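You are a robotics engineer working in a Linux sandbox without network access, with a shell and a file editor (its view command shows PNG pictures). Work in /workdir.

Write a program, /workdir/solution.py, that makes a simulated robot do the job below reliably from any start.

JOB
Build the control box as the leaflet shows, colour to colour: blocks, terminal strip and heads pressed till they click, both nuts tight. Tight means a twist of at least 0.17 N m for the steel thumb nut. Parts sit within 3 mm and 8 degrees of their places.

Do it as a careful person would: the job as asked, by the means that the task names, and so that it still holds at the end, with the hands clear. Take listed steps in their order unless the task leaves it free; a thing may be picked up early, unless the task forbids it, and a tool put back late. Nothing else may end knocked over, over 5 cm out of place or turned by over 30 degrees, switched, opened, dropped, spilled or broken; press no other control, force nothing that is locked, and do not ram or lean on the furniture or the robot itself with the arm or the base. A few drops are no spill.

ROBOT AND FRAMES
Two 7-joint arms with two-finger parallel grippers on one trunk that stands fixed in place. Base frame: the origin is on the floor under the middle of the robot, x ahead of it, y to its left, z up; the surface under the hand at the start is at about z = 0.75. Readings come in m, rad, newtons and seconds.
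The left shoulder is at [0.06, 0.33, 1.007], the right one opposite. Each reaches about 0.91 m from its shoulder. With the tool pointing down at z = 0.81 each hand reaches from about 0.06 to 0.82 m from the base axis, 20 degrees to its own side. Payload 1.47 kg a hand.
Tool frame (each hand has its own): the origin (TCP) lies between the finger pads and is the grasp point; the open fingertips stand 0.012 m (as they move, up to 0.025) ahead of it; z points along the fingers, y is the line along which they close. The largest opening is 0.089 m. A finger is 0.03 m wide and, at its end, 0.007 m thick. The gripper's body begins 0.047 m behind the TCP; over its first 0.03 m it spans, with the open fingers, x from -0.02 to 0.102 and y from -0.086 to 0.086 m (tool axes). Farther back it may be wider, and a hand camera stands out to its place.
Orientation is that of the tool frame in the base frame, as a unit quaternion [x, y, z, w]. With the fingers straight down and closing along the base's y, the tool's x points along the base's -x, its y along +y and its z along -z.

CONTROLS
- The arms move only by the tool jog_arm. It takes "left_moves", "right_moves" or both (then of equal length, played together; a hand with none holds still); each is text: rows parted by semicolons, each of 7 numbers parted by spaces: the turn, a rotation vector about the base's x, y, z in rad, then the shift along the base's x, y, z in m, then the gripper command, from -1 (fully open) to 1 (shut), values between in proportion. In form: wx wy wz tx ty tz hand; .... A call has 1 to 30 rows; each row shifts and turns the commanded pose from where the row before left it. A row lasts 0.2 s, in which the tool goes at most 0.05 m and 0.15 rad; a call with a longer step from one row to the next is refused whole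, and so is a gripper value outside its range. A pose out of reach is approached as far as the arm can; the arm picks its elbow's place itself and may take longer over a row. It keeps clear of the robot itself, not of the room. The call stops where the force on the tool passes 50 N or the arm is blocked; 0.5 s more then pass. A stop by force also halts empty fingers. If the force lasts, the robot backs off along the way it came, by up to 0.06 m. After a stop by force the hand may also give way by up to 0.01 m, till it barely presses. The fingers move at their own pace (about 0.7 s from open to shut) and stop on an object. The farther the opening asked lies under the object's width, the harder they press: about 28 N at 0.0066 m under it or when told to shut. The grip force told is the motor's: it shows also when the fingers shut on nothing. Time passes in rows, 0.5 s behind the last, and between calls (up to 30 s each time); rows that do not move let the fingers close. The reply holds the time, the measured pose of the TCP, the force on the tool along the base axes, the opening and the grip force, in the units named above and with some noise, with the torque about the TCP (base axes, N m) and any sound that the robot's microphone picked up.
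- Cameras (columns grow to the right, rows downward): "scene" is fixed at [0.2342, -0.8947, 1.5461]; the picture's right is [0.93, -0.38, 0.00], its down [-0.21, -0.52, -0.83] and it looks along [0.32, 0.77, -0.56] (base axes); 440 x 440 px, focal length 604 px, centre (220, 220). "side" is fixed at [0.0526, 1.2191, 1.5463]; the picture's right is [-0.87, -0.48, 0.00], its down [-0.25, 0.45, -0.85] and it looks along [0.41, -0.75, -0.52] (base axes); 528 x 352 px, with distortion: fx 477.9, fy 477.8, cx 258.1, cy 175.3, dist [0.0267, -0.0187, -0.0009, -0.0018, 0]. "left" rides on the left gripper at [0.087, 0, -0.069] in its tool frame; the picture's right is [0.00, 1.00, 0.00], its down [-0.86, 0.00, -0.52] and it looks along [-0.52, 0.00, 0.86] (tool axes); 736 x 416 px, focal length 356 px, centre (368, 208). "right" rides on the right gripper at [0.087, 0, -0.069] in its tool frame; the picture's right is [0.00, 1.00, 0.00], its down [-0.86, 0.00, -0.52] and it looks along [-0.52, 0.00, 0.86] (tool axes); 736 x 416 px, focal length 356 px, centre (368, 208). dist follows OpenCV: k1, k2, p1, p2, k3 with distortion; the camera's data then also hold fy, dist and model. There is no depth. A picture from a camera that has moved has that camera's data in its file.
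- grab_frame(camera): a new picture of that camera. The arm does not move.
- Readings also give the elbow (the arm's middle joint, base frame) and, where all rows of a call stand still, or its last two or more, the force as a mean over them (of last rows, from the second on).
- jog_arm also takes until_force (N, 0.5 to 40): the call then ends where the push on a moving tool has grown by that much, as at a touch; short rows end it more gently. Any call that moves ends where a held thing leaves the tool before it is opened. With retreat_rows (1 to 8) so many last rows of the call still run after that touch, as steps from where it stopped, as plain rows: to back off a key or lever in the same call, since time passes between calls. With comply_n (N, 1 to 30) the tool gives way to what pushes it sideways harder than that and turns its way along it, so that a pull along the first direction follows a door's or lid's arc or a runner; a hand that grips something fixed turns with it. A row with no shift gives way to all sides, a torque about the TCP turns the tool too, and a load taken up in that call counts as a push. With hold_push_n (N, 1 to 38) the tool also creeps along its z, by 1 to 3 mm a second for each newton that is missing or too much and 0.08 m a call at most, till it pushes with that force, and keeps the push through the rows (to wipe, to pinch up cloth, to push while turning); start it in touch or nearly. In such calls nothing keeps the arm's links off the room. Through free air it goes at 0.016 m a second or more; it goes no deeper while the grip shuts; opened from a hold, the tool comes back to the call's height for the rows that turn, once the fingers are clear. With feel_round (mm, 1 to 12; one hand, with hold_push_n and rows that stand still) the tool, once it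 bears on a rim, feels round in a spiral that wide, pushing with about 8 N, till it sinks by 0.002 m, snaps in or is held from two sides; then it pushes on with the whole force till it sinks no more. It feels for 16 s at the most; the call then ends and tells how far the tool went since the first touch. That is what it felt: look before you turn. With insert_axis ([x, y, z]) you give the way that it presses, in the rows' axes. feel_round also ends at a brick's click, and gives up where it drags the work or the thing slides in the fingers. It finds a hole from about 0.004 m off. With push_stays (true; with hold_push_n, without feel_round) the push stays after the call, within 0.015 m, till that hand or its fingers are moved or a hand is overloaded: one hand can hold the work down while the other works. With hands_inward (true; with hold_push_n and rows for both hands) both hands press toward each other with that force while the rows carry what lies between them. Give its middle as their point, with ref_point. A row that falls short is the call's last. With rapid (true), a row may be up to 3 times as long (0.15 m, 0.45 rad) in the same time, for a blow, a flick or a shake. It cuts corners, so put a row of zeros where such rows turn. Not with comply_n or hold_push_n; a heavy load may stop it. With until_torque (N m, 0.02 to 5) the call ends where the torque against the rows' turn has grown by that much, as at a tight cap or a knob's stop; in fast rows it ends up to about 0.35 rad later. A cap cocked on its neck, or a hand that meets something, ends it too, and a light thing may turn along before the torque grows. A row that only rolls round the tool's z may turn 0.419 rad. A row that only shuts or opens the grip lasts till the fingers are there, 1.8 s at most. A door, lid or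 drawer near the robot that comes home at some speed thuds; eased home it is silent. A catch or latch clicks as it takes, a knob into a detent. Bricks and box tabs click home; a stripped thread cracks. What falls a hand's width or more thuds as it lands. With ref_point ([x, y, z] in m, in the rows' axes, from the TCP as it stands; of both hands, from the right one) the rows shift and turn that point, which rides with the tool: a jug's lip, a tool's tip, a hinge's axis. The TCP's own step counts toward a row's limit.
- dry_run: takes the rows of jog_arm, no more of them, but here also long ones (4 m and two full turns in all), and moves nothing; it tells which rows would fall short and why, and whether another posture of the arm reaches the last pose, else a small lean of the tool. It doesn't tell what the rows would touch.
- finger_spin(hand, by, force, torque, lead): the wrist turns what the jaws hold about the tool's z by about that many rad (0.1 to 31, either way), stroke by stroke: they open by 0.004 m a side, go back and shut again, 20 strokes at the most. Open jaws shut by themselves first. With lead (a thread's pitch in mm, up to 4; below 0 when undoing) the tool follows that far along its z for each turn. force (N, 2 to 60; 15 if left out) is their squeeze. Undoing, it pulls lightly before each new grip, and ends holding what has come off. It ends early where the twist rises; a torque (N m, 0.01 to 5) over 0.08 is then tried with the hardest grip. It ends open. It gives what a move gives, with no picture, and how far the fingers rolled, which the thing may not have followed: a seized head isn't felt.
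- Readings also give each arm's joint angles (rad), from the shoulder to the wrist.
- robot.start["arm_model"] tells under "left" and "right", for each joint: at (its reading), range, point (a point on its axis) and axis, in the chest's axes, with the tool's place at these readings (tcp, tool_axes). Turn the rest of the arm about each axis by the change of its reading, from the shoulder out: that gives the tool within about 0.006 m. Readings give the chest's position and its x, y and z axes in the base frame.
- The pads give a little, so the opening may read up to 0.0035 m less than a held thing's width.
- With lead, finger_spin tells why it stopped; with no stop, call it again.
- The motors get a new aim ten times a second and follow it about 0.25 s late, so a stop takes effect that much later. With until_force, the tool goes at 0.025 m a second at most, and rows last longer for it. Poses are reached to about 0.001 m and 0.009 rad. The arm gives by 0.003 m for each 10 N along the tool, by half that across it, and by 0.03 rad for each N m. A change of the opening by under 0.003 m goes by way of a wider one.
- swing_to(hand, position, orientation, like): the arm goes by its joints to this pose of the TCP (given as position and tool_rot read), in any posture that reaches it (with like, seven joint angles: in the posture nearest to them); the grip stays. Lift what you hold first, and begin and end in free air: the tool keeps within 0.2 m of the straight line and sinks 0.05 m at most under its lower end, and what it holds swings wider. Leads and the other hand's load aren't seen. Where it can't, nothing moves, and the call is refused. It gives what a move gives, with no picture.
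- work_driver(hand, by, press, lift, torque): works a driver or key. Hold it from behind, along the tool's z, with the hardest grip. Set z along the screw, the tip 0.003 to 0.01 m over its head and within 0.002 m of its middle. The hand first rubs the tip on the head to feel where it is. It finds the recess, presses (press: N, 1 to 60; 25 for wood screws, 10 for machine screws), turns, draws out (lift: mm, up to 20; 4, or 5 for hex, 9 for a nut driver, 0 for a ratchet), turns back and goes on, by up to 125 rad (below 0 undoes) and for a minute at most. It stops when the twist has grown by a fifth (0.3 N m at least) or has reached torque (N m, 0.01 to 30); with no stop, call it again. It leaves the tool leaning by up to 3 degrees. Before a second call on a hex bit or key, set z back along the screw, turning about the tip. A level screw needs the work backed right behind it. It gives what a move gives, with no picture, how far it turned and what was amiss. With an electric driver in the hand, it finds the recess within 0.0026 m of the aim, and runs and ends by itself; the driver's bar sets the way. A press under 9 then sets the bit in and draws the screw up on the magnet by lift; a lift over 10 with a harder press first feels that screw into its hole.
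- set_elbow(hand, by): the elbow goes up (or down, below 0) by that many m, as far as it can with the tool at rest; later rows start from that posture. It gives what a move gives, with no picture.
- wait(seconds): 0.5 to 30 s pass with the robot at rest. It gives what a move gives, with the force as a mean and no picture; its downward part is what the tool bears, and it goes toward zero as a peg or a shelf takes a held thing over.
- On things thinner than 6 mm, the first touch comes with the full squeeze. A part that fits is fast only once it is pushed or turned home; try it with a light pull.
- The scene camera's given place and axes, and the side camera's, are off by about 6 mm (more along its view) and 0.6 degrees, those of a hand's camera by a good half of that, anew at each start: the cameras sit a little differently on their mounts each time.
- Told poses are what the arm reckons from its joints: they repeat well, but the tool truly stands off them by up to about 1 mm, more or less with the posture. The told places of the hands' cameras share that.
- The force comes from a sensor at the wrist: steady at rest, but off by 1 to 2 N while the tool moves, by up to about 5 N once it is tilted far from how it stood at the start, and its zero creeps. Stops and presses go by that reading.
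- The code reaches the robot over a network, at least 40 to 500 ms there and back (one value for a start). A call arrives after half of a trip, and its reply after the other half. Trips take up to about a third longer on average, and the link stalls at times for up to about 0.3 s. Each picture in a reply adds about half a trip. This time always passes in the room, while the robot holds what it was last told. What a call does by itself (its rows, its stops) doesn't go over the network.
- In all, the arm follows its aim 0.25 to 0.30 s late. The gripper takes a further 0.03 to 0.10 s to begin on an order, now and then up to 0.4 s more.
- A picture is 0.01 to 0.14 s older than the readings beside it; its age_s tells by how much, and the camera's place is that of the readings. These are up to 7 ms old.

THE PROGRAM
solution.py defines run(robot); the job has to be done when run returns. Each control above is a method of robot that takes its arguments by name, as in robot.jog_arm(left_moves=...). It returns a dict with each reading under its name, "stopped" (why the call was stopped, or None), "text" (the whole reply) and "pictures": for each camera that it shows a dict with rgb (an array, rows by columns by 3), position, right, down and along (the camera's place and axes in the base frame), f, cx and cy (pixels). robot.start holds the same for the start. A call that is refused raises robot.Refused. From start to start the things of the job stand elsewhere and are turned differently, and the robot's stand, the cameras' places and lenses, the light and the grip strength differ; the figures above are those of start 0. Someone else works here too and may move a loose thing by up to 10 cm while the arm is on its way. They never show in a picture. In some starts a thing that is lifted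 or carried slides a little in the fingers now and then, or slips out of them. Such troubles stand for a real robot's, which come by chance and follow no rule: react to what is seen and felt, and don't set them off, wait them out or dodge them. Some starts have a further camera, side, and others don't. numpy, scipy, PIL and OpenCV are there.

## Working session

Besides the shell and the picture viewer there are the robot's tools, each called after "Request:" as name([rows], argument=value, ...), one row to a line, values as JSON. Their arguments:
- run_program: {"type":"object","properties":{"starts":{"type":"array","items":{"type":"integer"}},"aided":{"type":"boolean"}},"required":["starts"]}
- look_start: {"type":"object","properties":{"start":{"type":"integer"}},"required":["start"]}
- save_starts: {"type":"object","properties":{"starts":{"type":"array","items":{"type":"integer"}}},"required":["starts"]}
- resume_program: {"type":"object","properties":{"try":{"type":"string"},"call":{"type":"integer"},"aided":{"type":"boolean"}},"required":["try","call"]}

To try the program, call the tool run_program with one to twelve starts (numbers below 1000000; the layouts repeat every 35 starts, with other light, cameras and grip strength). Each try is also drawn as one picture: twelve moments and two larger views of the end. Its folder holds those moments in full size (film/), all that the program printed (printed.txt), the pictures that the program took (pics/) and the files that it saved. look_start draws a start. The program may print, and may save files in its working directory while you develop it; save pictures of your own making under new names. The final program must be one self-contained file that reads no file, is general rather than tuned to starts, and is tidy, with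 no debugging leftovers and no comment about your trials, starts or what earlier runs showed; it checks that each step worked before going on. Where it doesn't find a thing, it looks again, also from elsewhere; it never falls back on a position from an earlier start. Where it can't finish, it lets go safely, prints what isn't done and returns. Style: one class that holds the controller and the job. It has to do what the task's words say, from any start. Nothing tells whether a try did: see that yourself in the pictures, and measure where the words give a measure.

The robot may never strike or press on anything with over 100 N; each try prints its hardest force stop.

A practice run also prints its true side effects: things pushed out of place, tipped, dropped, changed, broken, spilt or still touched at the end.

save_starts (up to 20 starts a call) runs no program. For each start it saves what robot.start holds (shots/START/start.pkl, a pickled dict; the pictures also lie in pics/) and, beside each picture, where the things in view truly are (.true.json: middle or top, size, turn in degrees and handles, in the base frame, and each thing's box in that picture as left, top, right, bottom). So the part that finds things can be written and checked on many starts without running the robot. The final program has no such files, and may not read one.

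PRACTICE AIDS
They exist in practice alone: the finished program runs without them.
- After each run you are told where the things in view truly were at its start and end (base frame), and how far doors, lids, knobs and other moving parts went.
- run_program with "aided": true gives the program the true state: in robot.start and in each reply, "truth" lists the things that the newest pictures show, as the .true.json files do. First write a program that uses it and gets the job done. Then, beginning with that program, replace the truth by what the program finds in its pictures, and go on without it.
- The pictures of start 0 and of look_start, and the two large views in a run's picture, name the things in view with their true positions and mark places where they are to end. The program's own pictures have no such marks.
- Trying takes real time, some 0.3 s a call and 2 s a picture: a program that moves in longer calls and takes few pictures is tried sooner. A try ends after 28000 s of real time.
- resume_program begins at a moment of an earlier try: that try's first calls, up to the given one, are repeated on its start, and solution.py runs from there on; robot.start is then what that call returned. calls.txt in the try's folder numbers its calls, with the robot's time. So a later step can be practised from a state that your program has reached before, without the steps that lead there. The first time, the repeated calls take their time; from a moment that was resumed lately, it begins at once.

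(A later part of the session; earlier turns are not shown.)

```bash
cd /workdir && cat src/e_room.py dev/wrap.py dev/sum.py
```

```text
# ---------------------------------------------------------------- the bench

CELL = 0.005
CELLS = np.dstack(np.meshgrid(np.arange(0.1, 1.25, CELL), np.arange(-0.9, 0.9, CELL), MAT_TOP, indexing="ij"))
ZONES = (CELLS[..., 0] // 0.14 * 100 + CELLS[..., 1] // 0.14 + 50).astype(int)
LEAFLET_HALF, LEAFLET_DEPTH, LEAFLET_HEIGHT, LEAFLET_SLOPE = 0.21, 0.195, 0.267, 1.9
CLUTTER_HEIGHT = 0.135


def distance_from(kind, pose):
    """For each cell of the bench, how far it is from a part."""
    points, radius = spine(kind, pose)
    return np.linalg.norm(CELLS[:, :, None, :2] - points, axis=3).min(2) - radius


def mat_cells(views, things):
    """The cells where there is nothing but the mat and parts of the kit."""
    mat = np.any([distance_from(thing.kind, thing.pose) < 0.012 for thing in things], axis=0)
    for view in views:
        pixels = pixels_of(view, carry(inverse(view.pose), CELLS)).astype(np.float32)
        seen = cv2.morphologyEx((view.classes == MAT).astype(np.uint8), cv2.MORPH_OPEN, np.ones((7, 7)))
        mat |= cv2.remap(seen, pixels, None, cv2.INTER_NEAREST) > 0
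    regions = ndimage.label(ndimage.binary_closing(ndimage.binary_opening(mat, np.ones((3, 3))), np.ones((6, 6))))[0]
    return regions == np.argmax(np.bincount(regions.ravel())[1:]) + 1


def find_leaflet(mat):
    """The middle of the leaflet's foot: the mat ends along it, and goes on beside it."""
    span = np.arange(-50, 51) * CELL
    x, y = np.meshgrid(span, span, indexing="ij")
    found = []
    for yaw in np.radians(np.arange(-30, 30.1, 1.5)):
        back, side = x * np.cos(yaw) + y * np.sin(yaw), abs(y * np.cos(yaw) - x * np.sin(yaw))
        inside = (back >= 0) & (back < 0.1) & (side < LEAFLET_HALF)
        around = (abs(back) < 0.03) & (side < LEAFLET_HALF + 0.03) & ~inside
        score = cv2.filter2D(mat.astype(np.float32), -1, around * np.where(back >= 0, 3.0, 1.0) - 3.0 * inside)
        found.append((score.max(), shift(*CELLS.reshape(-1, 3)[score.argmax()]) @ turn(z=yaw)))
    return max(found, key=lambda item: item[0])[1]


def furniture_cloud(mat):
    """Points on the leaflet's stand, and on whatever else stands where the mat ends at the back."""
    back, side, _ = np.moveaxis(carry(inverse(find_leaflet(mat)), CELLS), 2, 0)
    height = CLUTTER_HEIGHT * (~mat & (np.cumsum(mat, axis=0) > 20))
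    height[(back > -0.04) & (abs(side) < LEAFLET_HALF + 0.04)] = 0
    stand = (back > -CELL) & (back < LEAFLET_DEPTH) & (abs(side) < LEAFLET_HALF + CELL)
    height[stand] = np.minimum((back[stand] + CELL) * LEAFLET_SLOPE, LEAFLET_HEIGHT)
    lowest, sparse = ndimage.minimum_filter(height, 3), (np.indices(height.shape) % 3 == 0)
    layers = [CELLS[(height >= z) & (lowest < z - 0.012) & sparse.any(0)] + UP * z for z in np.arange(0.015, 0.27, 0.015)]
    return np.concatenate(layers + [(CELLS + UP * height[..., None])[(height > 0) & sparse.all(0)]])


# ---------------------------------------------------------------- the arms

SHOULDERS = {"left": np.array([0.06, 0.33, 1.007]), "right": np.array([0.06, -0.33, 1.007])}
SIDES = {"left": 1, "right": -1}
ARM, TOOL_LENGTH, WRIST_OFFSET = 0.649, 0.247, 0.076
LEANS = (0, 0.25, -0.25, 0.45, -0.52, 0.62, 0.78, 0.92, 1.05)


def tool_at(position, yaw, lean=0.0):
    """A tool pose with the camera toward yaw; leaning brings the camera over the tool."""
    return shift(*position) @ turn(z=yaw) @ turn(y=-lean) @ turn(x=np.pi)


def lean_of(tool):
    return np.pi - tilt(tool)


def bearing(hand, point):
    return np.arctan2(point[1] - SHOULDERS[hand][1], point[0] - SHOULDERS[hand][0])


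def camera_yaw(hand, tool):
    """The camera's side of the tool, counted so that the wrist never winds past its stop."""
    outward = bearing(hand, carry(tool, -UP * TOOL_LENGTH))
    return outward + wrap(heading(tool) + np.pi - outward)


def wrist_of(hand, tool):
    flange = carry(tool, -UP * TOOL_LENGTH)
    inward = SHOULDERS[hand] - flange
    return flange + WRIST_OFFSET * unit(inward - tool[:3, 2] * (inward @ tool[:3, 2]))


def reach_left(hand, tool):
    return ARM - np.linalg.norm(wrist_of(hand, tool) - SHOULDERS[hand])


def within_reach(hand, offset=(0, 0)):
    """The cells of the bench at which, or at that offset from which, a hand works at ease."""
    distance = np.linalg.norm(CELLS[..., :2] + offset - SHOULDERS[hand][:2], axis=2)
    return (distance > 0.26) & (distance < 0.665)


def drawn_in(hand, tool, by):
    """The tool pose, nearer to the shoulder by that much, but no nearer than is comfortable."""
    outward = (tool[:3, 3] - SHOULDERS[hand]) * [1, 1, 0]
    return shift(*-unit(outward) * np.clip(by, 0, max(np.linalg.norm(outward) - 0.42, 0))) @ tool


def cost_of(plan):
    return plan.cost


def effort(hand, tool):
    """How awkward a tool pose is for the arm; endless where it is out of reach."""
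    flange = carry(tool, -UP * TOOL_LENGTH)
    spare = reach_left(hand, tool)
    wound = abs(camera_yaw(hand, tool) - bearing(hand, flange))
    if spare < 0.001 or wound > 2.7 or np.linalg.norm((flange - SHOULDERS[hand])[:2]) < 0.19:
        return np.inf
    return 0.05 * wound ** 2 + 1.5 * lean_of(tool) + 0.8 * max(0, 1 - spare / 0.025)


def between(hand, a, b):
    """Tool poses that lead from a to b, one for each row."""
    yaws = camera_yaw(hand, a), camera_yaw(hand, b)
    start = turn(z=-yaws[0]) @ a
    lean = step_between(start, turn(z=-yaws[1]) @ b)[:3]
    way = b[:3, 3] - a[:3, 3]
    rows = int(max(np.hypot(yaws[1] - yaws[0], np.linalg.norm(lean)) / 0.125, np.linalg.norm(way) / 0.035)) + 1
    poses = []
    for part in np.arange(1, rows + 1) / rows:
        poses.append(turn(z=yaws[0] + part * (yaws[1] - yaws[0])) @ turn(*lean * part) @ start)
        poses[-1][:3, 3] = a[:3, 3] + way * part
    return poses


def clearances(hand, tool, gap, points):
    """How far each point is from the hand and the wrist; below zero it is inside."""
    boxes = hand_boxes(gap)
    local = carry(inverse(tool), points)
    local[:, 1] = abs(local[:, 1])
    outside = np.maximum(boxes[:, None, 0] - local, local - boxes[:, None, 1])
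    distance = np.linalg.norm(outside.clip(0), axis=2) + outside.max(2).clip(None, 0)
    return np.minimum(distance.min(0), np.linalg.norm(points - wrist_of(hand, tool), axis=1) - 0.065)


def underside(tool, gap):
    """The height of the lowest point of each of the hand's boxes."""
    boxes, rise = hand_boxes(gap), tool[2, :3] * [1, -np.sign(tool[2, 1]), 1]
    return tool[2, 3] + (boxes * rise).min(1).sum(1)


def squared(kind, grip):
    """A part's pose in the tool's frame once the pads have pressed it square and to the middle."""
    across, middle = np.array([0.0, 1.0, 0.0]), UP * kind.high[2] / 2
    pose = shift(*carry(grip, middle) * (1 - across))
    if kind.ways == ROUND:
        axis = unit(grip[:3, 2] * (1 - across))
        pose[:3, :3] = np.c_[np.cross(across, axis), across, axis]
    else:
        face = grip[:3, abs(grip[1, :3]).argmax()]
        pivot = unit(np.cross(face, across) * face[1])
        pose[:3, :3] = (turn(*pivot * np.arccos(min(abs(face[1]), 1))) @ grip)[:3, :3]
    return pose @ shift(*-middle)


def grasps_of(thing):
    """Ways to take a part from above or at a lean."""
    kind, pose = thing.kind, thing.pose
    upright = tilt(pose) < 0.4
    if kind.ways == ROUND and abs(pose[2, 2]) > 0.98:
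        yaws = np.arange(ROUND) * 2 * np.pi / ROUND
    else:
        axes = [np.cross(UP, pose[:3, 2])] if kind.ways == ROUND else pose[:3, 2 - kind.ways if upright else 0:2].T
        yaws = [np.arctan2(a[1], a[0]) + side * np.pi / 2 for a in axes if abs(a[2]) < 0.72 for side in (-1, 1)]
    corners = carry(pose, kind.hull)
    if upright:
        low, high = carry(pose, [(kind.grip_x, 0, kind.grip), (kind.grip_x, 0, kind.grip_top)])
        middle, low, high = (low + high) / 2, low[2], high[2]
    else:
        middle = carry(pose, UP * min((kind.grip + kind.grip_top) / 2, 0.65 * kind.high[2]))
        low, high = max(corners[:, 2].min() + 2.5 * MM, middle[2] - 10 * MM), corners[:, 2].max()
    pad = MM * np.mgrid[-15:16:2, 0:1, -30:1:2].reshape(3, -1).T
    for yaw in yaws:
        for lean in LEANS:
            tool = tool_at((0, 0, 0), yaw, lean)
            width = np.ptp(kind.hull @ squared(kind, inverse(tool) @ pose)[1, :3])
            face = carry(tool, pad + UP * tip_of(min(width, OPEN)))
            bottom = face[:, 2].min()
            touching = face[face[:, 2] - bottom <= high - low].mean(0)
            tool = shift(*(middle - touching)[:2], low - bottom) @ tool
            span = 2 * abs((corners - middle) @ tool[:3, 1]).max()
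            if span < OPEN - 0.01:
                yield Record(tool=tool, grip=squared(kind, inverse(tool) @ pose), width=width, span=span)


# ================= development wrapper =================
import pickle as _pk, time as _time, traceback as _tb, os as _os
np.set_printoptions(precision=4, suppress=True, linewidth=200)
def L(*a): open('log.txt', 'a').write(' '.join(map(str, a)) + '\n')
_KINDS = {k.name: k for k in [BASE] + [k for k, _ in STEPS]}
def _P(p): return '(%.4f %.4f %.4f y%.1f t%.1f)' % (*p[:3, 3], np.degrees(heading(p)), np.degrees(tilt(p)))
class _Robot:
    def __init__(s, r, n=0): s.r, s.start, s.Refused, s.n, s.b = r, r.start, r.Refused, n, None
    def __getattr__(s, name):
        def call(**k):
            s.n += 1; r = getattr(s.r, name)(**k); h = s.b.hand
            _moves(s, r)
            if name == 'wait' and k['seconds'] > .6: L('      #%d twist' % s.n, r[h + '_torque'][2], r[h + '_finger_force'])
            if name == 'grab_frame':
                c = dict(r['pictures'][k['camera']]); c['rgb'] = cv2.imencode('.png', c['rgb'])[1]
                _pk.dump(dict(cam=c, hand=h, read={a: v for a, v in s.b.reading.items() if a not in ('pictures', 'text', 'truth')}, truth=r.get('truth'), state=_state(s.b)), open('v%04d_look.pkl' % s.n, 'wb'))
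                L('    #%d look' % s.n, _held_truth(s.b, r))
            elif name != 'wait':
                st = (r['stopped'] or '').replace("the force on the tool changed by as much as was asked; the commanded pose now lies on the row's line, as far along as the tool got", 'TOUCH')
                ex = {a: v for a, v in r.items() if not (a.startswith(('left', 'right', 'chest', 'stopped')) or a in ('text', 'truth', 'pictures', 't'))}
                L('      #%d' % s.n, name[:5], h[0], k.get('until_force', ''), 't', r['t'], r[h + '_position'], 'F', r[h + '_ft_force'], 'gap', r[h + '_finger_gap'], 'q', ' '.join('%.1f' % q for q in r[h + '_joint angles']), st, ex or '')
            return r
        return call
_TN = {'base':'control box base','cover':'control box cover','red block':'contact block','green block':'contact block','blue block':'contact block','thumb nut':'steel thumb nut','collar':'button collar','mushroom head':'stop mushroom','start head':'start button head'}
_TRUTH = []
def _err(kind, pose, frame=np.eye(4)):
    mid = carry(pose, (0, 0, kind.high[2] / 2))
    c = [t for t in _TRUTH if t['name'] == _TN.get(kind.name, kind.name)]
    if not c: return ''
    t = min(c, key=lambda t: np.linalg.norm(t['centre'] - mid))
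    return 'ERR %s tilt %s' % (((mid - t['centre']) @ frame[:3, :3] * 1000).round(1), t['tilt'])
def _held_truth(b, r):
    _TRUTH[:] = r.get('truth') or []
    return 'held ' + _err(b.held.kind, b.tool @ b.grip, level(b.tool, 0)) if b.held else ''
_SEEN = {}
def _moves(s, r):
    for name in {t['name'] for t in r.get('truth') or []}:
        now = [t for t in r['truth'] if t['name'] == name]; old = _SEEN.setdefault(name, [])
        for t in now:
            c = np.array(t['centre'])
            if all(np.linalg.norm(c - o) > .004 for o in old):
                if s.n > 56 and not (s.b.held and _TN.get(s.b.held.kind.name, s.b.held.kind.name) == name and r[s.b.hand + '_finger_gap'] > .009): L('  * #%d moved' % s.n, name.split()[-1], t['centre'], 'y%d t%d' % (t['yaw'], t['tilt']))
                old.append(c)
def _idx(l, x): return next((i for i, t in enumerate(l) if t is x), None)
def _state(b):
    d = {k: v for k, v in vars(b).items() if k not in ('robot', 'reading', 'things', 'anchor', 'held', 'last_view')}
    d.update(things=[{**vars(t), 'kind': t.kind.name, 'step': _idx([s for _, s in STEPS], t.seat)} for t in b.things], anchor=_idx(b.things, b.anchor), held=_idx(b.things, b.held))
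    return d
def _restore(b, d):
    vars(b).update(d); b.things = [Record(**{**t, 'kind': _KINDS[t['kind']], 'seat': t['seat'] if t['step'] is None else STEPS[t['step']][1]}) for t in d['things']]
    b.anchor = None if d['anchor'] is None else b.things[d['anchor']]; b.held = None if d['held'] is None else b.things[d['held']]
def _trace(name, before=None, after=None):
    f = getattr(BoxBuilder, name)
    def g(s, *a, **k):
        if before: L(before(s, *a))
        try: r = f(s, *a, **k)
        except Exception as e:
            if not getattr(e, 'told', 0): L('!! SETBACK #%d in' % s.robot.n, name, repr(e)); e.told = 1
            raise
        if after: L(after(s, r, *a))
        return r
    setattr(BoxBuilder, name, g)
_fit_pose = fit_pose
def fit_pose(view, kind, guess, *a, **k):
    import sys
    r = _fit_pose(view, kind, guess, *a, **k); who = sys._getframe(1).f_code.co_name
    if who in ('insert', 'confirm') or who == 'fit' and a[1] is GRIPPED or who == 'locate' and (apart(guess, view.tool) < .03 + kind.high[0] or r.seen > 40 and r.support < .5):
        L('    ~', who, kind.name, 'sup %.2f n %d' % (r.support, r.seen), _P(r.pose), 'd', (step_between(guess, r.pose) * 1000).round(1), _err(kind, r.pose, level(view.tool, 0)))
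    return r
_trace('take_stock', after=lambda s, r: 'STOCK ' + '; '.join('%s %.2f %s' % (t.kind.name, t.score, t.pose[:2, 3].round(3)) for t in s.things))
_trace('fit_part', lambda s, k, seat: '== %s x%.0f  #%d t %.0f cpu %.0f' % (k.name, seat[0, 3] * 1000, s.robot.n, s.reading['t'], _time.process_time()))
_trace('pick', lambda s, p: '  pick %s %s %s cost %.2f lean %.2f open %.0f w %.0f -> %s' % (p.thing.kind.name, p.hand, _P(p.thing.pose), p.cost, lean_of(p.thing.pose @ p.hold), p.opening * 1000, p.width * 1000, ''))
_trace('put_down', lambda s, *a: '  put_down')
_trace('search', lambda s, t: '  search ' + t.kind.name + _P(t.pose), lambda s, r, t: '  found ' + _P(t.pose))
for _n in ('insert', 'place_base', 'persist', 'park'): _trace(_n)
_mg = BoxBuilder.measure_grip
def _measure_grip(s, view):
    g = view.tool @ s.grip; _mg(s, view); p = view.tool @ s.grip
    d = step_between(g, p)
    if abs(d[3:]).max() > .001: L('  * grip', s.held.kind.name[-5:], (d[3:] @ level(view.tool, 0)[:3, :3] * 1000).round(1), 't%.0f' % np.degrees(tilt(p)), _err(s.held.kind, p, level(view.tool, 0)))
BoxBuilder.measure_grip = _measure_grip
RESUME = None
def run(robot):
    r = _Robot(robot); b = r.b = BoxBuilder(r)
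    if RESUME:
        d = _pk.loads(RESUME[1]); r.n = RESUME[0]; _restore(b, d); b.take_stock = b.look; b.place_base = lambda: True
        _s = _state
        globals()['_state'] = lambda b: {k: v for k, v in _s(b).items() if not callable(v)}
    try: b.build()
    except Exception: L(_tb.format_exc()); raise
    L('END t', b.reading['t'], 'cpu', _time.process_time())
import sys,re,glob
for pat in sys.argv[1:]:
  for d in sorted(glob.glob(f'/workdir/runs/{pat}{"" if "start" in pat else "_*"}')):
    out=[];seen={}
    for l in open(d+'/log.txt'):
        if l.startswith('=='):
            m=re.match(r'== (.*) x(\S+)\s+#(\d+)',l);name=m[1].split()[-1][:5];cur=m[3]
        elif l.startswith('  pick'):
            m=re.match(r'  pick (.*) (left|right) .*cost (\S+) lean (\S+)',l);out.append('%s@%s%s%s'%(m[1].split()[-1][:5],globals().get('cur',''),m[2][0],'' if float(m[4])<.05 else '/'+m[4][1:3]))
        elif l.startswith('  put_down'): out.append('PUT')
        elif l.startswith('  search'): out.append('SEARCH')
        elif l.startswith('  *'): out.append(l.strip()[:80])
        elif l.startswith('    ~ insert'): out[-1]+='.'
        elif l.startswith('!!'):
            t=re.sub(r"RuntimeError\(|'\)+|'",'',l[11:].strip())[:150];k=t.split(' ',1)[1];seen[k]=seen.get(k,0)+1
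            out.append('\n   !! '+t+'\n    ' if seen[k]<3 else '!!')
        elif l.startswith(('END','Trace')) or 'Error' in l: out.append(l.strip()[:150])
    print(d.split('/')[-1],' '.join(out))
```

```bash
cd /workdir && cat src/c_vision.py src/d_find.py
```

```text
# ---------------------------------------------------------------- pictures

MAT_RGB = np.array([117.0, 150.0, 128.0])

# How well a pixel of each class (column) speaks for a face of each colour (row).
LOOKS_LIKE = np.eye(10)
LOOKS_LIKE[ANY] = 1
LOOKS_LIKE[STEEL, [MAT, BLACK, GREY]] = 0.4, 0.4, 1
LOOKS_LIKE[GREY, [MAT, BLACK]] = 0.3
LOOKS_LIKE[BLACK, [MAT, GREY]] = 0.1, 0.6
LOOKS_LIKE[ORANGE, [RED, YELLOW]] = LOOKS_LIKE[[RED, YELLOW], ORANGE] = 0.3
LOOKS_LIKE[GREEN, MAT] = LOOKS_LIKE[BLUE, GREY] = LOOKS_LIKE[[RED, GREEN, BLUE], BLACK] = 0.2


def pixels_of(view, points):
    """Pixels of points given in the camera's frame."""
    return points[..., :2] / np.maximum(points[..., 2:], 1e-4) * view.focal + view.centre


def rays_of(view, pixels):
    return np.c_[(pixels - view.centre) / view.focal, np.ones(len(pixels))]


def in_picture(view, pixels, margin=0):
    size = np.array(view.image.shape[1::-1])
    return ((pixels >= margin) & (pixels <= size - 1 - margin)).all(-1)


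def facing(view, bodies):
    """The faces of (mesh, pose) bodies that the camera may see, in the camera's frame."""
    back = inverse(view.pose)
    quads = np.concatenate([carry(back @ pose, mesh.quads) for mesh, pose in bodies])
    normals = np.concatenate([mesh.normals @ (back @ pose)[:3, :3].T for mesh, pose in bodies])
    colours = np.concatenate([mesh.colours for mesh, _ in bodies])
    owners = np.concatenate([np.full(len(mesh.colours), i) for i, (mesh, _) in enumerate(bodies)])
    offsets = (normals * quads[:, 0]).sum(1)
    keep = (offsets < 0) & (quads[:, :, 2].min(1) > 0.005)
    return Record(corners=pixels_of(view, quads[keep]), normals=normals[keep], offsets=offsets[keep],
                  colours=colours[keep], owners=owners[keep])


def cast(view, faces, pixels):
    """Depth, colour and body number of the nearest face at each pixel."""
    depth, colour, owner = np.full(len(pixels), np.inf), np.full(len(pixels), ANY), np.full(len(pixels), -1)
    if not len(pixels):
        return depth, colour, owner
    low, high = faces.corners.min(1), faces.corners.max(1)
    near = np.flatnonzero(((high >= pixels.min(0)) & (low <= pixels.max(0))).all(1))
    u, v = pixels[:, :1], pixels[:, 1:]
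    ray, face = np.nonzero((u >= low[near, 0]) & (u <= high[near, 0]) & (v >= low[near, 1]) & (v <= high[near, 1]))
    face = near[face]
    a = faces.corners[face] - pixels[ray, None]
    b = np.roll(a, -1, axis=1)
    inside = (a[..., 0] * b[..., 1] - a[..., 1] * b[..., 0] <= 1e-9).all(1)
    ray, face = ray[inside], face[inside]
    hit = faces.offsets[face] / np.minimum((faces.normals[face] * rays_of(view, pixels[ray])).sum(1), -1e-9)
    order = np.argsort(-hit)
    order = order[carry(view.pose, rays_of(view, pixels[ray[order]]) * hit[order, None])[:, 2] > MAT_TOP - 1e-5]
    ray, face = ray[order], face[order]
    depth[ray], colour[ray], owner[ray] = hit[order], faces.colours[face], faces.owners[face]
    return depth, colour, owner


def make_view(picture, position, gap, mount):
    """A hand camera's picture, balanced on the bench mat's colour, with a colour class for each pixel."""
    tool = shift(*position)
    axes = np.c_[picture["right"], picture["down"], picture["along"]]
    tool[:3, :3] = Rotation.from_matrix(axes @ CAMERA[:3, :3].T).as_matrix()
    raw = np.asarray(picture["rgb"], np.float32)
    coarse = cv2.GaussianBlur(raw, (0, 0), 2.0)[::4, ::4].reshape(-1, 3) + 1
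    red, blue = np.log(coarse[:, [0, 2]] / coarse[:, 1:2]).T
    mat = (red < -0.13) & (red > -0.5) & (blue < 0.0) & (blue > -0.4) & (coarse[:, 1] > 50)
    gain = MAT_RGB / np.median(coarse[mat], axis=0) if mat.sum() > 100 else np.ones(3)
    image = raw * gain.astype(np.float32)
    return Record(tool=tool, pose=tool @ mount, fingers=(finger_mesh(gap), tool), focal=picture["f"], credit=0,
                  centre=np.array([picture["cx"], picture["cy"]]) - 0.5,
                  image=cv2.GaussianBlur(image, (0, 0), 0.6), classes=classify(cv2.GaussianBlur(image, (0, 0), 0.8)))


def lenient(view):
    """The view with some credit for edges of any colour, as shade and gloss change a part's own."""
    return Record(**{**vars(view), "credit": 0.3})


def classify(image):
    hue, saturation, value = np.moveaxis(cv2.cvtColor(image, cv2.COLOR_RGB2HSV), 2, 0)
    vivid = saturation * value / (value + 12)
    greenish = (image[..., 1] - 0.6 * image[..., 0] - 0.4 * image[..., 2]) / (value + 5)
    classes = np.where(greenish > 0.105, MAT, GREY).astype(np.uint8)
    classes[value < np.where(classes == MAT, 58, 80)] = BLACK
    for colour, low, high, least in ((RED, -40, 15.5, 0.33), (ORANGE, 15.5, 33, 0.4), (YELLOW, 33, 70, 0.4),
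                                     (GREEN, 75, 165, 0.36), (BLUE, 195, 250, 0.3)):
        classes[((hue - low) % 360 < high - low) & (vivid > least)] = colour
    return classes


def visible_edges(view, bodies, most=500):
    """The first body's edge points that the camera sees, with the colours expected on both sides."""
    mesh, pose = bodies[0]
    local = inverse(view.pose) @ pose
    above_mat = carry(inverse(pose), np.maximum(carry(pose, mesh.points), [-np.inf, -np.inf, MAT_TOP]))
    points = carry(local, above_mat)
    sides = mesh.sides @ local[:3, :3].T
    front = (sides * points[:, None]).sum(2) < 0
    outline = front[:, 0] != front[:, 1]
    crease = front.all(1) & ((sides[:, 0] * sides[:, 1]).sum(1) < 0.3)
    pixels = pixels_of(view, points)
    index = np.flatnonzero((outline | crease) & in_picture(view, pixels, 4) & (points[:, 2] > 0.02))
    index = index[::len(index) // (2 * most) + 1]
    pixels, points = pixels[index], points[index]
    along = unit(pixels_of(view, points + mesh.tangents[index] @ local[:3, :3].T * 1e-4) - pixels)
    across = along[:, ::-1] * [1, -1]
    outward = pixels_of(view, points + sides[index].sum(1) * 1e-4) - pixels
    across[(across * outward).sum(1) < 0] *= -1
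    probes = np.concatenate([pixels + across * d for d in (-0.001, -1.5, 0.4, 2.5)])
    depth, colour, owner = (a.reshape(4, -1) for a in cast(view, facing(view, bodies), probes))
    keep = (depth[0] > points[:, 2] - 0.7 * MM) & (owner[1] == 0)
    keep &= (owner[3] == 0) | (depth[3] > points[:, 2] - 3 * MM)
    keep &= (colour[1] != ANY) & (colour[2] == colour[3]) & (colour[0] == colour[1])
    return Record(points=above_mat[index[keep]], pixels=pixels[keep], across=across[keep],
                  inner=colour[1, keep], outer=colour[3, keep])


def match_edges(view, bodies, reach):
    """Looks across each visible edge, up to reach pixels each way, for the edge in the picture."""
    edges = visible_edges(view, bodies)
    count = len(edges.points)
    if not count:
        return Record(**vars(edges), found=edges.pixels, weight=np.zeros(0), border=np.zeros(0, bool))
    steps = np.arange(-reach - 3, reach + 3.1, 0.5)
    lines = (edges.pixels[:, None] + edges.across[:, None] * steps[:, None]).astype(np.float32)
    along = (edges.across[:, None, ::-1] * [1, -1]).astype(np.float32)
    profile = sum(cv2.remap(view.image, lines + along * d, None, cv2.INTER_CUBIC, borderMode=cv2.BORDER_REPLICATE)
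                  for d in (-1, 0, 1)) / 3
    classes = cv2.remap(view.classes, lines, None, cv2.INTER_NEAREST, borderMode=cv2.BORDER_REPLICATE)
    slope = np.linalg.norm(np.gradient(profile, 0.5, axis=1), axis=2)
    like = ndimage.uniform_filter1d(LOOKS_LIKE[edges.inner[:, None], classes], 3, axis=1)
    same = ndimage.uniform_filter1d((edges.inner[:, None] == classes) * 1.0, 3, axis=1)
    border = edges.inner != edges.outer
    beyond = np.where(border[:, None], 1 - np.roll(same, -5, axis=1), np.roll(like, -3, axis=1))
    fitting = np.maximum(np.roll(like, 3, axis=1) * beyond, view.credit)
    peak = (slope >= np.roll(slope, 1, axis=1)) & (slope > np.roll(slope, -1, axis=1)) & (abs(steps) <= reach)
    clear = np.clip((slope - 2.0) / 6.0, 0, 1) * fitting * peak
    best = np.argmax(clear * slope ** 0.7 * np.exp(-0.7 * (steps / reach) ** 2), axis=1).clip(1, len(steps) - 2)
    row = np.arange(count)
    before, top, after = (slope[row, best + d] for d in (-1, 0, 1))
    offset = steps[best] + 0.25 * np.clip((after - before) / np.maximum(2 * top - before - after, 1e-6), -1, 1)
    return Record(**vars(edges), found=edges.pixels + edges.across * offset[:, None],
                  weight=clear[row, best] * np.where(border, 1.0, 0.4), border=border)


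def edge_errors(view, pose, edges):
    """Pixel errors of matched edges, the edge points and the errors' gradients, in the camera's frame."""
    points = carry(inverse(view.pose) @ pose, edges.points)
    errors = ((pixels_of(view, points) - edges.found) * edges.across).sum(1)
    gradient = np.c_[edges.across, -(edges.across * points[:, :2]).sum(1) / points[:, 2]]
    return errors, points, gradient * view.focal / points[:, 2:]


# ---------------------------------------------------------------- measuring and finding

# How far a pose may be from its guess: turns about x, y, z, then shifts along them.
STANDING = np.array([0.002, 0.002, 0.3, 0.02, 0.02, 0.0004])
KNOWN = np.array([0.001, 0.001, 0.003, 0.0004, 0.0004, 0.0003])
SEATED = np.array([0.03, 0.03, 0.03, 0.0005, 0.0005, 0.003])
GRIPPED = np.array([0.01, 0.01, 0.01, 0.001, 0.0004, 0.0001])
SLID = np.array([0.03, 0.1, 0.02, 0.002, 0.0006, 0.002])
FREE = np.array([0.15, 0.15, 0.3, 0.02, 0.02, 0.004])


def robust_step(slopes, errors, weight, state, reach):
    """Least-squares step that discounts stray edges, for a state whose prior spread is one."""
    step = np.zeros(len(state))
    for scale in (reach, reach / 2, reach / 4, reach / 5):
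        trust = weight / (1 + ((errors + slopes @ step) / scale) ** 2)
        step = -np.linalg.solve(slopes.T @ (slopes * trust[:, None]) + np.eye(len(state)),
                                slopes.T @ (trust * errors) + state)
    return step


def fit_mount(views):
    """Where the camera truly sits on the tool, from pictures of the fingers at several openings."""
    spread, state = np.array([0.005] * 3 + [0.003] * 3), np.zeros(6)
    for reach in (24, 12, 6, 3, 2, 2):
        terms = []
        for view in views:
            view.pose = view.tool @ CAMERA @ stepped(np.eye(4), state * spread)
            edges = match_edges(view, [view.fingers], reach)
            errors, points, gradient = edge_errors(view, view.tool, edges)
            terms.append((-np.c_[np.cross(points, gradient), gradient] * spread, errors, edges.weight))
        state += robust_step(*map(np.concatenate, zip(*terms)), state, reach)
    return CAMERA @ stepped(np.eye(4), state * spread)


def pose_slopes(view, pose, edges):
    """Pixel errors of matched edges, and how they change with a turn and a shift of the pose."""
    errors, _, gradient = edge_errors(view, pose, edges)
    gradient = gradient @ view.pose[:3, :3].T
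    return errors, np.c_[np.cross(edges.points @ pose[:3, :3].T, gradient), gradient]


def fit_pose(view, kind, guess, others, spread=STANDING, reaches=(12, 6, 3, 2), axes=np.eye(3)):
    """Moves a part from the guess onto its edges in the picture; other bodies may hide it.

    Tells the pose, how many outline points are in sight, and the share of them that was found.
    """
    basis, state, pose = np.kron(np.eye(2), axes) * spread, np.zeros(6), guess
    if kind.ways == ROUND:
        basis[:3] -= np.outer(guess[:3, 2], guess[:3, 2] @ basis[:3])
    for reach in reaches:
        edges = match_edges(view, [(kind.mesh, pose), view.fingers] + others, reach)
        errors, slopes = pose_slopes(view, pose, edges)
        step = robust_step(slopes @ basis, errors, edges.weight, state, reach)
        state += step
        pose = stepped(guess, basis @ state)
    found = np.minimum(edges.weight * 4, 1) * np.exp(-0.5 * (errors + slopes @ basis @ step) ** 2)
    return Record(kind=kind, pose=pose, seen=edges.border.sum(), support=found[edges.border].sum() / (edges.border.sum() + 5))


def doubt(view, bodies, point):
    """How uncertain a point on the first body would be if that body were measured in this view."""
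    edges = visible_edges(view, bodies)
    slopes = pose_slopes(view, bodies[0][1], Record(**vars(edges), found=edges.pixels))[1]
    slopes = slopes[edges.inner != edges.outer] * STANDING
    lever = np.c_[np.cross(np.eye(3), point - bodies[0][1][:3, 3]).T, np.eye(3)][:2] * STANDING
    return np.sqrt(np.trace(lever @ np.linalg.solve(slopes.T @ slopes + np.eye(6), lever.T)))


def patches(view, colour):
    """Outlines of the picture's patches of one colour, leaving out the fingers."""
    mask = (view.classes == colour).astype(np.uint8)
    hand = np.zeros_like(mask)
    for corners in facing(view, [view.fingers]).corners:
        cv2.fillConvexPoly(hand, corners.round().astype(np.int32), 1)
    mask[cv2.dilate(hand, np.ones((5, 5))) > 0] = 0
    mask = cv2.morphologyEx(mask, cv2.MORPH_OPEN, np.ones((3, 3)))
    mask = cv2.morphologyEx(mask, cv2.MORPH_CLOSE, np.ones((3, 3)))
    outlines = cv2.findContours(mask, cv2.RETR_LIST, cv2.CHAIN_APPROX_SIMPLE)[0]
    return [cv2.convexHull(o).astype(np.float32) for o in outlines if cv2.contourArea(o, True) < -30]


def middle_of(outline):
    moments = cv2.moments(outline)
    return np.array([moments["m10"], moments["m01"]]) / max(moments["m00"], 1e-6)


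def on_level(view, pixel, height):
    ray = view.pose[:3, :3] @ rays_of(view, pixel[None])[0]
    return view.pose[:3, 3] + ray * (height - view.pose[2, 3]) / min(ray[2], -0.1)


def guesses(view, kind, patch, rest):
    """The poses, resting on the table in one way, in which a part would best cover a patch."""
    corners = kind.mesh.quads[np.isin(kind.mesh.colours, (kind.colour, STEEL) if kind is NUT else kind.colour)]
    corners = np.unique(corners.reshape(-1, 3), axis=0)
    rest = raised(rest, TABLE - (kind.hull @ rest[2, :3]).min())
    middle = carry(rest, (corners.min(0) + corners.max(0)) / 2)
    spot = on_level(view, middle_of(patch), middle[2])
    ways = kind.ways if abs(rest[2, 2]) > 0.9 else 1
    scored = []
    for yaw in np.arange(0, 360 // ways, 5 if kind.high[0] > 0.1 else 15):
        pose = shift(*spot[:2]) @ turn(z=np.radians(yaw)) @ shift(*-middle[:2]) @ rest
        outline = cv2.convexHull(pixels_of(view, carry(inverse(view.pose) @ pose, corners)).astype(np.float32))
        areas = cv2.contourArea(outline), cv2.contourArea(patch)
        if not 0.15 < areas[1] / max(areas[0], 1) < 3:
            break
        shared = cv2.intersectConvexConvex(outline, patch)[0]
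        miss = spot - on_level(view, middle_of(outline), middle[2])
        scored.append((shared / (sum(areas) - shared), shift(*miss) @ pose))
    overlap = np.array([score for score, _ in scored])
    peaks = np.flatnonzero((overlap >= np.roll(overlap, 1)) & (overlap >= np.roll(overlap, -1)) & (overlap > 0.35))
    return [scored[i][1] for i in peaks if overlap[i] > 0.85 * overlap.max()]


def sightings(view, kind, others=(), rests=(np.eye(4),), spread=STANDING):
    """Every place where a part of this kind seems to be in the picture."""
    found = []
    for patch in patches(view, kind.colour):
        reach = int(np.clip(np.sqrt(cv2.contourArea(patch)) / 5, 6, 20))
        fits = [fit_pose(view, kind, guess, list(others), spread, (reach, reach // 2, 3, 2))
                for rest in rests for guess in guesses(view, kind, patch, rest)]
        found += [fit for fit in fits if fit.support > 0.4]
    return found


def spine(kind, pose):
    """Points along a part such that discs round them, of the radius told, cover it on the table."""
    if kind.high[0] > 0.1:
        return carry(pose, np.outer(np.linspace(-0.1, 0.1, 9), (1, 0, 0)))[:, :2], 0.035
    corners = carry(pose, kind.hull)[:, :2]
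    middle = (corners.min(0) + corners.max(0)) / 2
    return middle[None], np.linalg.norm(corners - middle, axis=1).max()


def overlapping(one, other, share=0.75):
    (a, ra), (b, rb) = spine(one.kind, one.pose), spine(other.kind, other.pose)
    return np.linalg.norm(a[:, None] - b, axis=2).min() < share * (ra + rb)


def find_kit(views):
    """The parts of the kit that the pictures show, each where most of them agree."""
    wanted = [BASE] + [kind for kind, _ in STEPS]
    candidates = []
    for kind in {kind.name: kind for kind in wanted}.values():
        seen = [sightings(view, kind) for view in views]
        for fit in sum(seen, []):
            agreeing = [max([other.support for other in fits if apart(fit.pose, other.pose) < 0.005
                             and (kind.ways == ROUND or np.cos(kind.ways * (heading(fit.pose) - heading(other.pose))) > 0.9)],
                            default=0) for fits in seen]
            score = sum(max(support - 0.5, 0) for support in sorted(agreeing)[-3:]) + 0.1 * fit.support
            candidates.append(Record(kind=kind, pose=fit.pose, seat=None, lost=False, score=score))
    things = []
    for thing in sorted(candidates, key=lambda thing: -thing.score):
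        needed = sum(kind is thing.kind for kind in wanted) - sum(other.kind is thing.kind for other in things)
        if needed and thing.score > 0.36 and not any(overlapping(thing, other) for other in things):
            things.append(thing)
    return things
```

Request:
run_program(starts=[5,1,6,13], aided=true)

```text
start 5: the program ran to its end; ended at 839 s after 453 calls; force stops 0; side effects: none; picture: runs/018_start5/film.png
truly, at the start (base frame, m): control box base middle [0.467, 0.101, 0.781], turned 92.0 degrees; cable gland middle [0.465, 0.348, 0.758], turned -111.0 degrees; control box cover middle [0.586, 0.34, 0.775], turned -101.0 degrees; button collar middle [0.65, -0.033, 0.755], turned -77.0 degrees; plunger middle [0.631, -0.187, 0.77], turned 97.0 degrees; button collar middle [0.36, 0.034, 0.755], turned -122.0 degrees; plunger middle [0.34, -0.144, 0.77], turned -45.0 degrees; button collar middle [0.684, -0.134, 0.755], turned 128.0 degrees; pilot lamp middle [0.402, 0.117, 0.77], turned 1.0 degrees; contact block middle [0.438, 0.277, 0.768], turned 18.0 degrees; contact block middle [0.449, 0.513, 0.768], turned -86.0 degrees; contact block middle [0.453, 0.402, 0.768], turned -174.0 degrees; terminal strip middle [0.358, 0.161, 0.766], turned -131.0 degrees; steel thumb nut middle [0.474, -0.087, 0.757], turned -47.0 degrees; steel thumb nut middle [0.487, -0.178, 0.757], turned -41.0 degrees; stop mushroom middle [0.679, 0.155, 0.767], turned -2.0 degrees
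truly, at the end (base frame, m): control box base middle [0.465, 0.101, 0.781], turned 91.0 degrees; cable gland middle [0.464, 0.23, 0.765], turned 91.0 degrees; control box cover middle [0.464, 0.102, 0.799], turned 91.0 degrees; button collar middle [0.65, -0.033, 0.755], turned -77.0 degrees; plunger middle [0.631, -0.187, 0.77], turned 97.0 degrees; button collar middle [0.36, 0.034, 0.755], turned -122.0 degrees; plunger middle [0.34, -0.144, 0.77], turned -45.0 degrees; button collar middle [0.684, -0.134, 0.755], turned 128.0 degrees; pilot lamp middle [0.402, 0.117, 0.77], turned 1.0 degrees; contact block middle [0.466, 0.049, 0.776], turned -89.0 degrees; contact block middle [0.465, 0.101, 0.776], turned -89.0 degrees; contact block middle [0.464, 0.153, 0.776], turned 91.0 degrees; terminal strip middle [0.465, 0.127, 0.774], turned -90.0 degrees; steel thumb nut middle [0.474, -0.087, 0.757], turned -47.0 degrees; steel thumb nut middle [0.466, 0.004, 0.811], turned -67.0 degrees; stop mushroom middle [0.679, 0.155, 0.767], turned -2.0 degrees
Stopped, as the fingers slip on the nut at a twist of 0.17 N m. Not done: thumb nut, thumb nut, collar, collar, collar, plunger, plunger, pilot lamp, mushroom head, start head, lamp lens.

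start 1: the program ran to its end; ended at 445 s after 280 calls; force stops 0; side effects: none; picture: runs/018_start1/film.png
truly, at the start (base frame, m): control box base middle [0.73, 0.28, 0.781], turned 14.0 degrees; cable gland middle [0.53, 0.475, 0.758], turned -170.0 degrees; control box cover middle [0.734, 0.422, 0.775], turned -14.0 degrees; button collar middle [0.678, -0.069, 0.755], turned 20.0 degrees; plunger middle [0.634, 0.169, 0.77], turned -17.0 degrees; button collar middle [0.642, 0.084, 0.755], turned 84.0 degrees; plunger middle [0.808, -0.29, 0.77], turned -124.0 degrees; button collar middle [0.674, -0.166, 0.755], turned 42.0 degrees; pilot lamp middle [0.802, 0.049, 0.77], turned -16.0 degrees; contact block middle [0.559, 0.34, 0.768], turned -75.0 degrees; contact block middle [0.812, 0.128, 0.768], turned 162.0 degrees; contact block middle [0.528, 0.408, 0.768], turned 56.0 degrees; terminal strip middle [0.53, 0.16, 0.766], turned 50.0 degrees; steel thumb nut middle [0.735, 0.07, 0.757], turned 23.0 degrees; steel thumb nut middle [0.496, 0.207, 0.757], turned 12.0 degrees; stop mushroom middle [0.565, 0.05, 0.767], turned -7.0 degrees
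truly, at the end (base frame, m): control box base middle [0.591, 0.611, 0.781], turned -40.0 degrees; cable gland middle [0.69, 0.528, 0.765], turned -40.0 degrees; control box cover middle [0.591, 0.61, 0.799], turned -41.0 degrees; button collar middle [0.678, -0.069, 0.755], turned 20.0 degrees; plunger middle [0.634, 0.169, 0.77], turned -17.0 degrees; button collar middle [0.642, 0.084, 0.755], turned 84.0 degrees; plunger middle [0.808, -0.29, 0.77], turned -124.0 degrees; button collar middle [0.674, -0.166, 0.755], turned 42.0 degrees; pilot lamp middle [0.802, 0.049, 0.77], turned -16.0 degrees; contact block middle [0.551, 0.645, 0.776], turned -41.0 degrees; contact block middle [0.591, 0.611, 0.776], turned 140.0 degrees; contact block middle [0.63, 0.577, 0.776], turned -40.0 degrees; terminal strip middle [0.611, 0.594, 0.774], turned -40.0 degrees; steel thumb nut middle [0.735, 0.07, 0.757], turned 23.0 degrees; steel thumb nut middle [0.496, 0.207, 0.757], turned 12.0 degrees; stop mushroom middle [0.565, 0.05, 0.767], turned -7.0 degrees
Stopped, as the cover is nowhere to be seen. Not done: cover, thumb nut, thumb nut, collar, collar, collar, plunger, plunger, pilot lamp, mushroom head, start head, lamp lens.

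start 6: the program ran to its end; ended at 1180 s after 648 calls; force stops 0; side effects: none; picture: runs/018_start6/film.png
truly, at the start (base frame, m): control box base middle [0.682, 0.024, 0.781], turned 86.0 degrees; cable gland middle [0.485, 0.028, 0.758], turned -20.0 degrees; control box cover middle [0.747, 0.369, 0.775], turned -79.0 degrees; button collar middle [0.496, -0.126, 0.755], turned 60.0 degrees; plunger middle [0.546, -0.166, 0.77], turned -86.0 degrees; button collar middle [0.765, -0.257, 0.755], turned 153.0 degrees; plunger middle [0.725, -0.313, 0.77], turned 175.0 degrees; button collar middle [0.638, -0.42, 0.755], turned 66.0 degrees; pilot lamp middle [0.602, -0.252, 0.77], turned 75.0 degrees; contact block middle [0.665, 0.365, 0.768], turned -87.0 degrees; contact block middle [0.635, 0.306, 0.768], turned 20.0 degrees; contact block middle [0.604, 0.17, 0.768], turned 91.0 degrees; terminal strip middle [0.836, -0.023, 0.766], turned -118.0 degrees; steel thumb nut middle [0.564, 0.04, 0.757], turned 11.0 degrees; steel thumb nut middle [0.927, -0.322, 0.757], turned -104.0 degrees; stop mushroom middle [0.622, -0.161, 0.767], turned 173.0 degrees
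truly, at the end (base frame, m): control box base middle [0.679, 0.022, 0.781], turned 85.0 degrees; cable gland middle [0.69, 0.15, 0.765], turned 85.0 degrees; control box cover middle [0.679, 0.022, 0.799], turned 85.0 degrees; button collar middle [0.496, -0.126, 0.755], turned 60.0 degrees; plunger middle [0.546, -0.166, 0.77], turned -86.0 degrees; button collar middle [0.765, -0.257, 0.755], turned 153.0 degrees; plunger middle [0.725, -0.313, 0.77], turned 175.0 degrees; button collar middle [0.638, -0.42, 0.755], turned 66.0 degrees; pilot lamp middle [0.602, -0.252, 0.77], turned 75.0 degrees; contact block middle [0.675, -0.03, 0.776], turned -95.0 degrees; contact block middle [0.679, 0.022, 0.776], turned 85.0 degrees; contact block middle [0.683, 0.073, 0.776], turned 85.0 degrees; terminal strip middle [0.681, 0.047, 0.774], turned 86.0 degrees; steel thumb nut middle [0.671, -0.075, 0.811], turned -18.0 degrees; steel thumb nut middle [0.687, 0.118, 0.811], turned -127.0 degrees; stop mushroom middle [0.622, -0.161, 0.767], turned 173.0 degrees
Stopped, as the fingers slip on the nut at a twist of 0.17 N m. Not done: thumb nut, collar, collar, collar, plunger, plunger, pilot lamp, mushroom head, start head, lamp lens.

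start 13: the simulator could not run this start; take another
```

```bash
cd /workdir && python dev/sum.py 018 2>&1 | cut -c1-2500; ls runs | tail -5; for s in 5 6; do grep -n "twist\|finge" runs/018_start$s/log.txt | awk '{ if ($3=="twist") printf "%s ", $4; else print "\n" $0 }' | cut -c1-600; done
```

```text
018_start1 base@l PUT block@71l. block@94l/.2. block@117l. gland@139l * grip gland [ 1.5 -0.1  0.4] t1 ERR [ 1.2 -0.1 -0.3] tilt 1. strip@160l. cover@182l. 
   !! #210 in fit_part the cover does not sit in its place
     SEARCH 
   !! #278 in search LookupError(the cover is nowhere to be seen
     END t 444.9 cpu 33.281320659
018_start13 block@56l/.2. block@79l. block@105l/.2. gland@127l. strip@152l. cover@174l. nut@196r. * #219 moved nut [0.637, -0.143, 0.812] y172 t0 nut@327r. * #348 moved nut [0.637, 0.052, 0.812] y-9 t0 colla@404r. colla@426r/.2 SEARCH colla@433r/.2 SEARCH colla@440r/.9 PUT colla@453r. 
   !! #474 in fit_part no hand can get at the part
     
   !! #474 in fit_part no hand can get at the part
     !! !! !! !! !! !! !! !! !! !! 
   !! #474 in persist no hand can get at the part
    
018_start5 block@56l * grip block [-1.3  0.1 -0.6] t1 ERR [ 0.3 -0.2  0.3] tilt 0. block@79l * #87 moved block [0.443, 0.527, 0.76] y-86 t90 
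   !! #87 in insert the green block slipped out of the fingers
     SEARCH block@87l/.9 PUT * grip block [-2.6  0.1 -1.8] t15 ERR [ 2.1  0.9 -1.4] tilt 2 * #103 moved block [0.436, 0.54, 0.768] y-149 t0 block@103l * grip block [-0.5 -0.1 -1.1] t1 ERR [-0.4  0.3  1.2] tilt 2. block@125l. gland@147l. strip@171r. cover@195l. nut@221l. * #242 moved cover [0.465, 0.102, 0.799] y91 t0 * #242 moved nut [0.467, 0.004, 0.812] y55 t0 
   !! #451 in fit_part LookupError(the fingers slip on the nut at a twist of 0.17 N m
     END t 839.3 cpu 26.87848418
018_start6 block@56l/.2. block@80l. block@101l. gland@124l. strip@146l/.7 PUT strip@159l. cover@183l. nut@209r. * #235 moved nut [0.673, -0.074, 0.812] y107 t0 nut@395r/.7 PUT nut@408l 
   !! #416 in pick Refused(row 1 steps farther than a row can; nothing moved
     nut@416l. * #436 moved cover [0.679, 0.022, 0.799] y85 t0 * #437 moved nut [0.687, 0.118, 0.812] y-13 t0 * #437 moved block [0.675, -0.031, 0.776] y-95 t0 * #485 moved base [0.679, 0.021, 0.782] y85 t0 * #531 moved block [0.679, 0.021, 0.776] y85 t0 
   !! #646 in fit_part LookupError(the fingers slip on the nut at a twist of 0.17 N m
     END t 1180.3 cpu 27.287938072
017_start5
018_start1
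018_start13
018_start5
018_start6

82:!! SETBACK #87 in insert RuntimeError('the green block slipped out of the fingers')

275:      #240 finge l  t 456.7 [0.4703, 0.0034, 0.8381] F [0.0, 0.6, -0.6] gap 0.0361 q -0.2 0.6 0.9 2.0 -0.6 0.9 -2.5  {'fingers rolled': 12.008, 'strokes': 5}

276:      #241 finge l  t 505.4 [0.4701, 0.0039, 0.8375] F [0.3, 0.5, -0.3] gap 0.0368 q 0.0 0.5 0.7 2.0 -0.4 0.9 -2.1  {'fingers rolled': 12.008, 'strokes': 5}

279:      #242 finge l  t 554.0 [0.467, 0.0033, 0.8366] F [0.1, 0.4, -0.4] gap 0.0361 q 0.1 0.4 0.6 2.0 -0.3 0.9 -1.6  {'fingers rolled': 12.008, 'strokes': 5}

280:      #243 finge l  t 577.2 [0.4668, 0.0035, 0.8361] F [0.0, 0.3, -0.4] gap 0.0361 q 0.3 0.4 0.4 2.0 -0.2 0.8 -0.5 the twist at the wrist rose to the torque asked for {'fingers rolled': 1.623, 'strokes': 4}
-0.01 -0.06 -0.01 0.1 0.05 0.14 0.01 0.07 0.01 -0.02 -0.06 -0.07 0.01 -0.04 0.02 0.1 0.05 0.05 0.02 0.05 0.08 0.08 -0.06 -0.01 -0.08 -0.01 0.0 -0.07 -0.02 0.07 0.14 0.1 0.08 0.0 0.06 0.08 -0.04 -0.06 -0.11 -0.01 0.09 0.06 0.07 0.06 0.03 0.12 0.0 0.0 -0.01 -0.05 -0.01 0.02 0.01 -0.05 -0.02 0.03 0.1 0.03 0.04 0.05 0.09 0.05 0.03 0.01 -0.11 -0.02 0.05 0.07 0.1 0.13 0.05 0.08 0.04 -0.03 -0.06 -0.01 0.0 0.03 -0.01 -0.11 -0.04 0.13 0.02 0.08 0.02 0.08 0.09 0.03 0.0 0.01 -0.08 0.01 0.11 0.16 0.03 0.06 0.11 0.04 0.02 0.05 
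489:!! SETBACK #451 in fit_part LookupError('the fingers slip on the nut at a twist of 0.17 N m')

262:      #233 finge r  t 408.9 [0.6748, -0.0728, 0.8378] F [-0.3, -0.3, -0.2] gap 0.036 q 0.5 0.8 -0.1 1.2 0.1 1.1 2.0  {'fingers rolled': 12.008, 'strokes': 5}

263:      #234 finge r  t 457.8 [0.6741, -0.0728, 0.8357] F [-0.3, -0.4, -0.2] gap 0.0368 q 0.5 0.8 -0.1 1.2 0.1 1.1 1.4  {'fingers rolled': 12.008, 'strokes': 5}

265:      #235 finge r  t 507.6 [0.674, -0.0733, 0.8336] F [-0.3, -0.1, -0.6] gap 0.0368 q 0.4 0.8 -0.0 1.2 0.0 1.1 0.9  {'fingers rolled': 12.008, 'strokes': 6}

266:      #236 finge r  t 522.3 [0.6739, -0.0728, 0.8332] F [-0.4, -0.2, -0.2] gap 0.036 q 0.6 0.9 -0.4 1.2 0.3 1.2 2.7 the twist at the wrist rose to the torque asked for {'fingers rolled': 1.396, 'strokes': 3}
-0.02 0.08 0.08 0.02 -0.02 -0.01 -0.05 0.09 0.06 0.02 0.12 0.13 0.03 0.01 0.05 0.05 -0.05 -0.06 0.05 0.03 0.13 0.03 0.12 0.08 0.07 -0.01 0.09 0.08 0.05 0.06 0.02 0.01 -0.02 0.02 0.04 0.13 0.09 0.07 0.13 0.08 0.09 -0.01 -0.03 -0.07 0.03 0.1 0.08 0.07 0.09 0.0 -0.01 0.12 0.11 0.09 0.07 0.03 0.05 0.03 -0.02 0.0 0.12 0.18 0.12 0.05 0.06 0.01 0.09 -0.04 -0.03 -0.04 -0.03 0.08 0.11 0.12 0.11 
478:      #435 finge l  t 831.0 [0.6891, 0.1181, 0.839] F [0.2, -0.3, 0.8] gap 0.0372 q 0.3 0.8 0.1 1.2 -0.1 1.1 -0.2  {'fingers rolled': 12.008, 'strokes': 6}

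480:      #436 finge l  t 871.8 [0.6876, 0.1182, 0.8379] F [0.8, 0.5, 1.0] gap 0.0368 q -0.0 0.9 0.6 1.2 -0.5 1.1 -2.6  {'fingers rolled': 12.008, 'strokes': 5}

483:      #437 finge l  t 920.9 [0.6872, 0.1175, 0.8367] F [0.5, -0.5, 0.7] gap 0.0368 q 0.0 0.8 0.4 1.3 -0.4 1.1 -2.1  {'fingers rolled': 12.008, 'strokes': 5}

484:      #438 finge l  t 944.1 [0.6865, 0.1179, 0.8361] F [0.6, 0.6, 0.8] gap 0.0368 q 0.3 0.8 0.0 1.3 -0.0 1.1 0.2 the twist at the wrist rose to the torque asked for {'fingers rolled': 1.606, 'strokes': 3}
0.0 0.07 0.1 0.09 0.09 0.06 0.02 0.01 -0.04 0.05 0.12 0.11 0.13 0.05 0.03 0.04 0.06 0.07 -0.03 0.01 0.03 0.01 0.1 0.08 0.11 -0.01 0.08 0.11 0.12 0.06 0.1 0.03 0.06 -0.02 -0.01 -0.04 0.0 0.11 0.06 0.08 0.12 0.04 0.09 0.04 0.04 -0.05 -0.06 0.09 0.1 0.13 -0.02 -0.01 0.04 0.15 0.12 0.11 0.07 0.06 0.0 0.04 -0.01 -0.1 0.0 0.07 0.1 0.14 0.08 0.05 0.07 0.06 0.03 -0.02 -0.02 -0.05 0.11 -0.02 -0.05 0.03 0.12 0.14 0.11 0.03 0.06 0.0 0.05 -0.03 -0.05 -0.02 0.04 0.13 0.13 0.09 0.11 0.07 0.09 0.02 -0.03 -0.02 -0.02 0.1 
695:!! SETBACK #646 in fit_part LookupError('the fingers slip on the nut at a twist of 0.17 N m')
```

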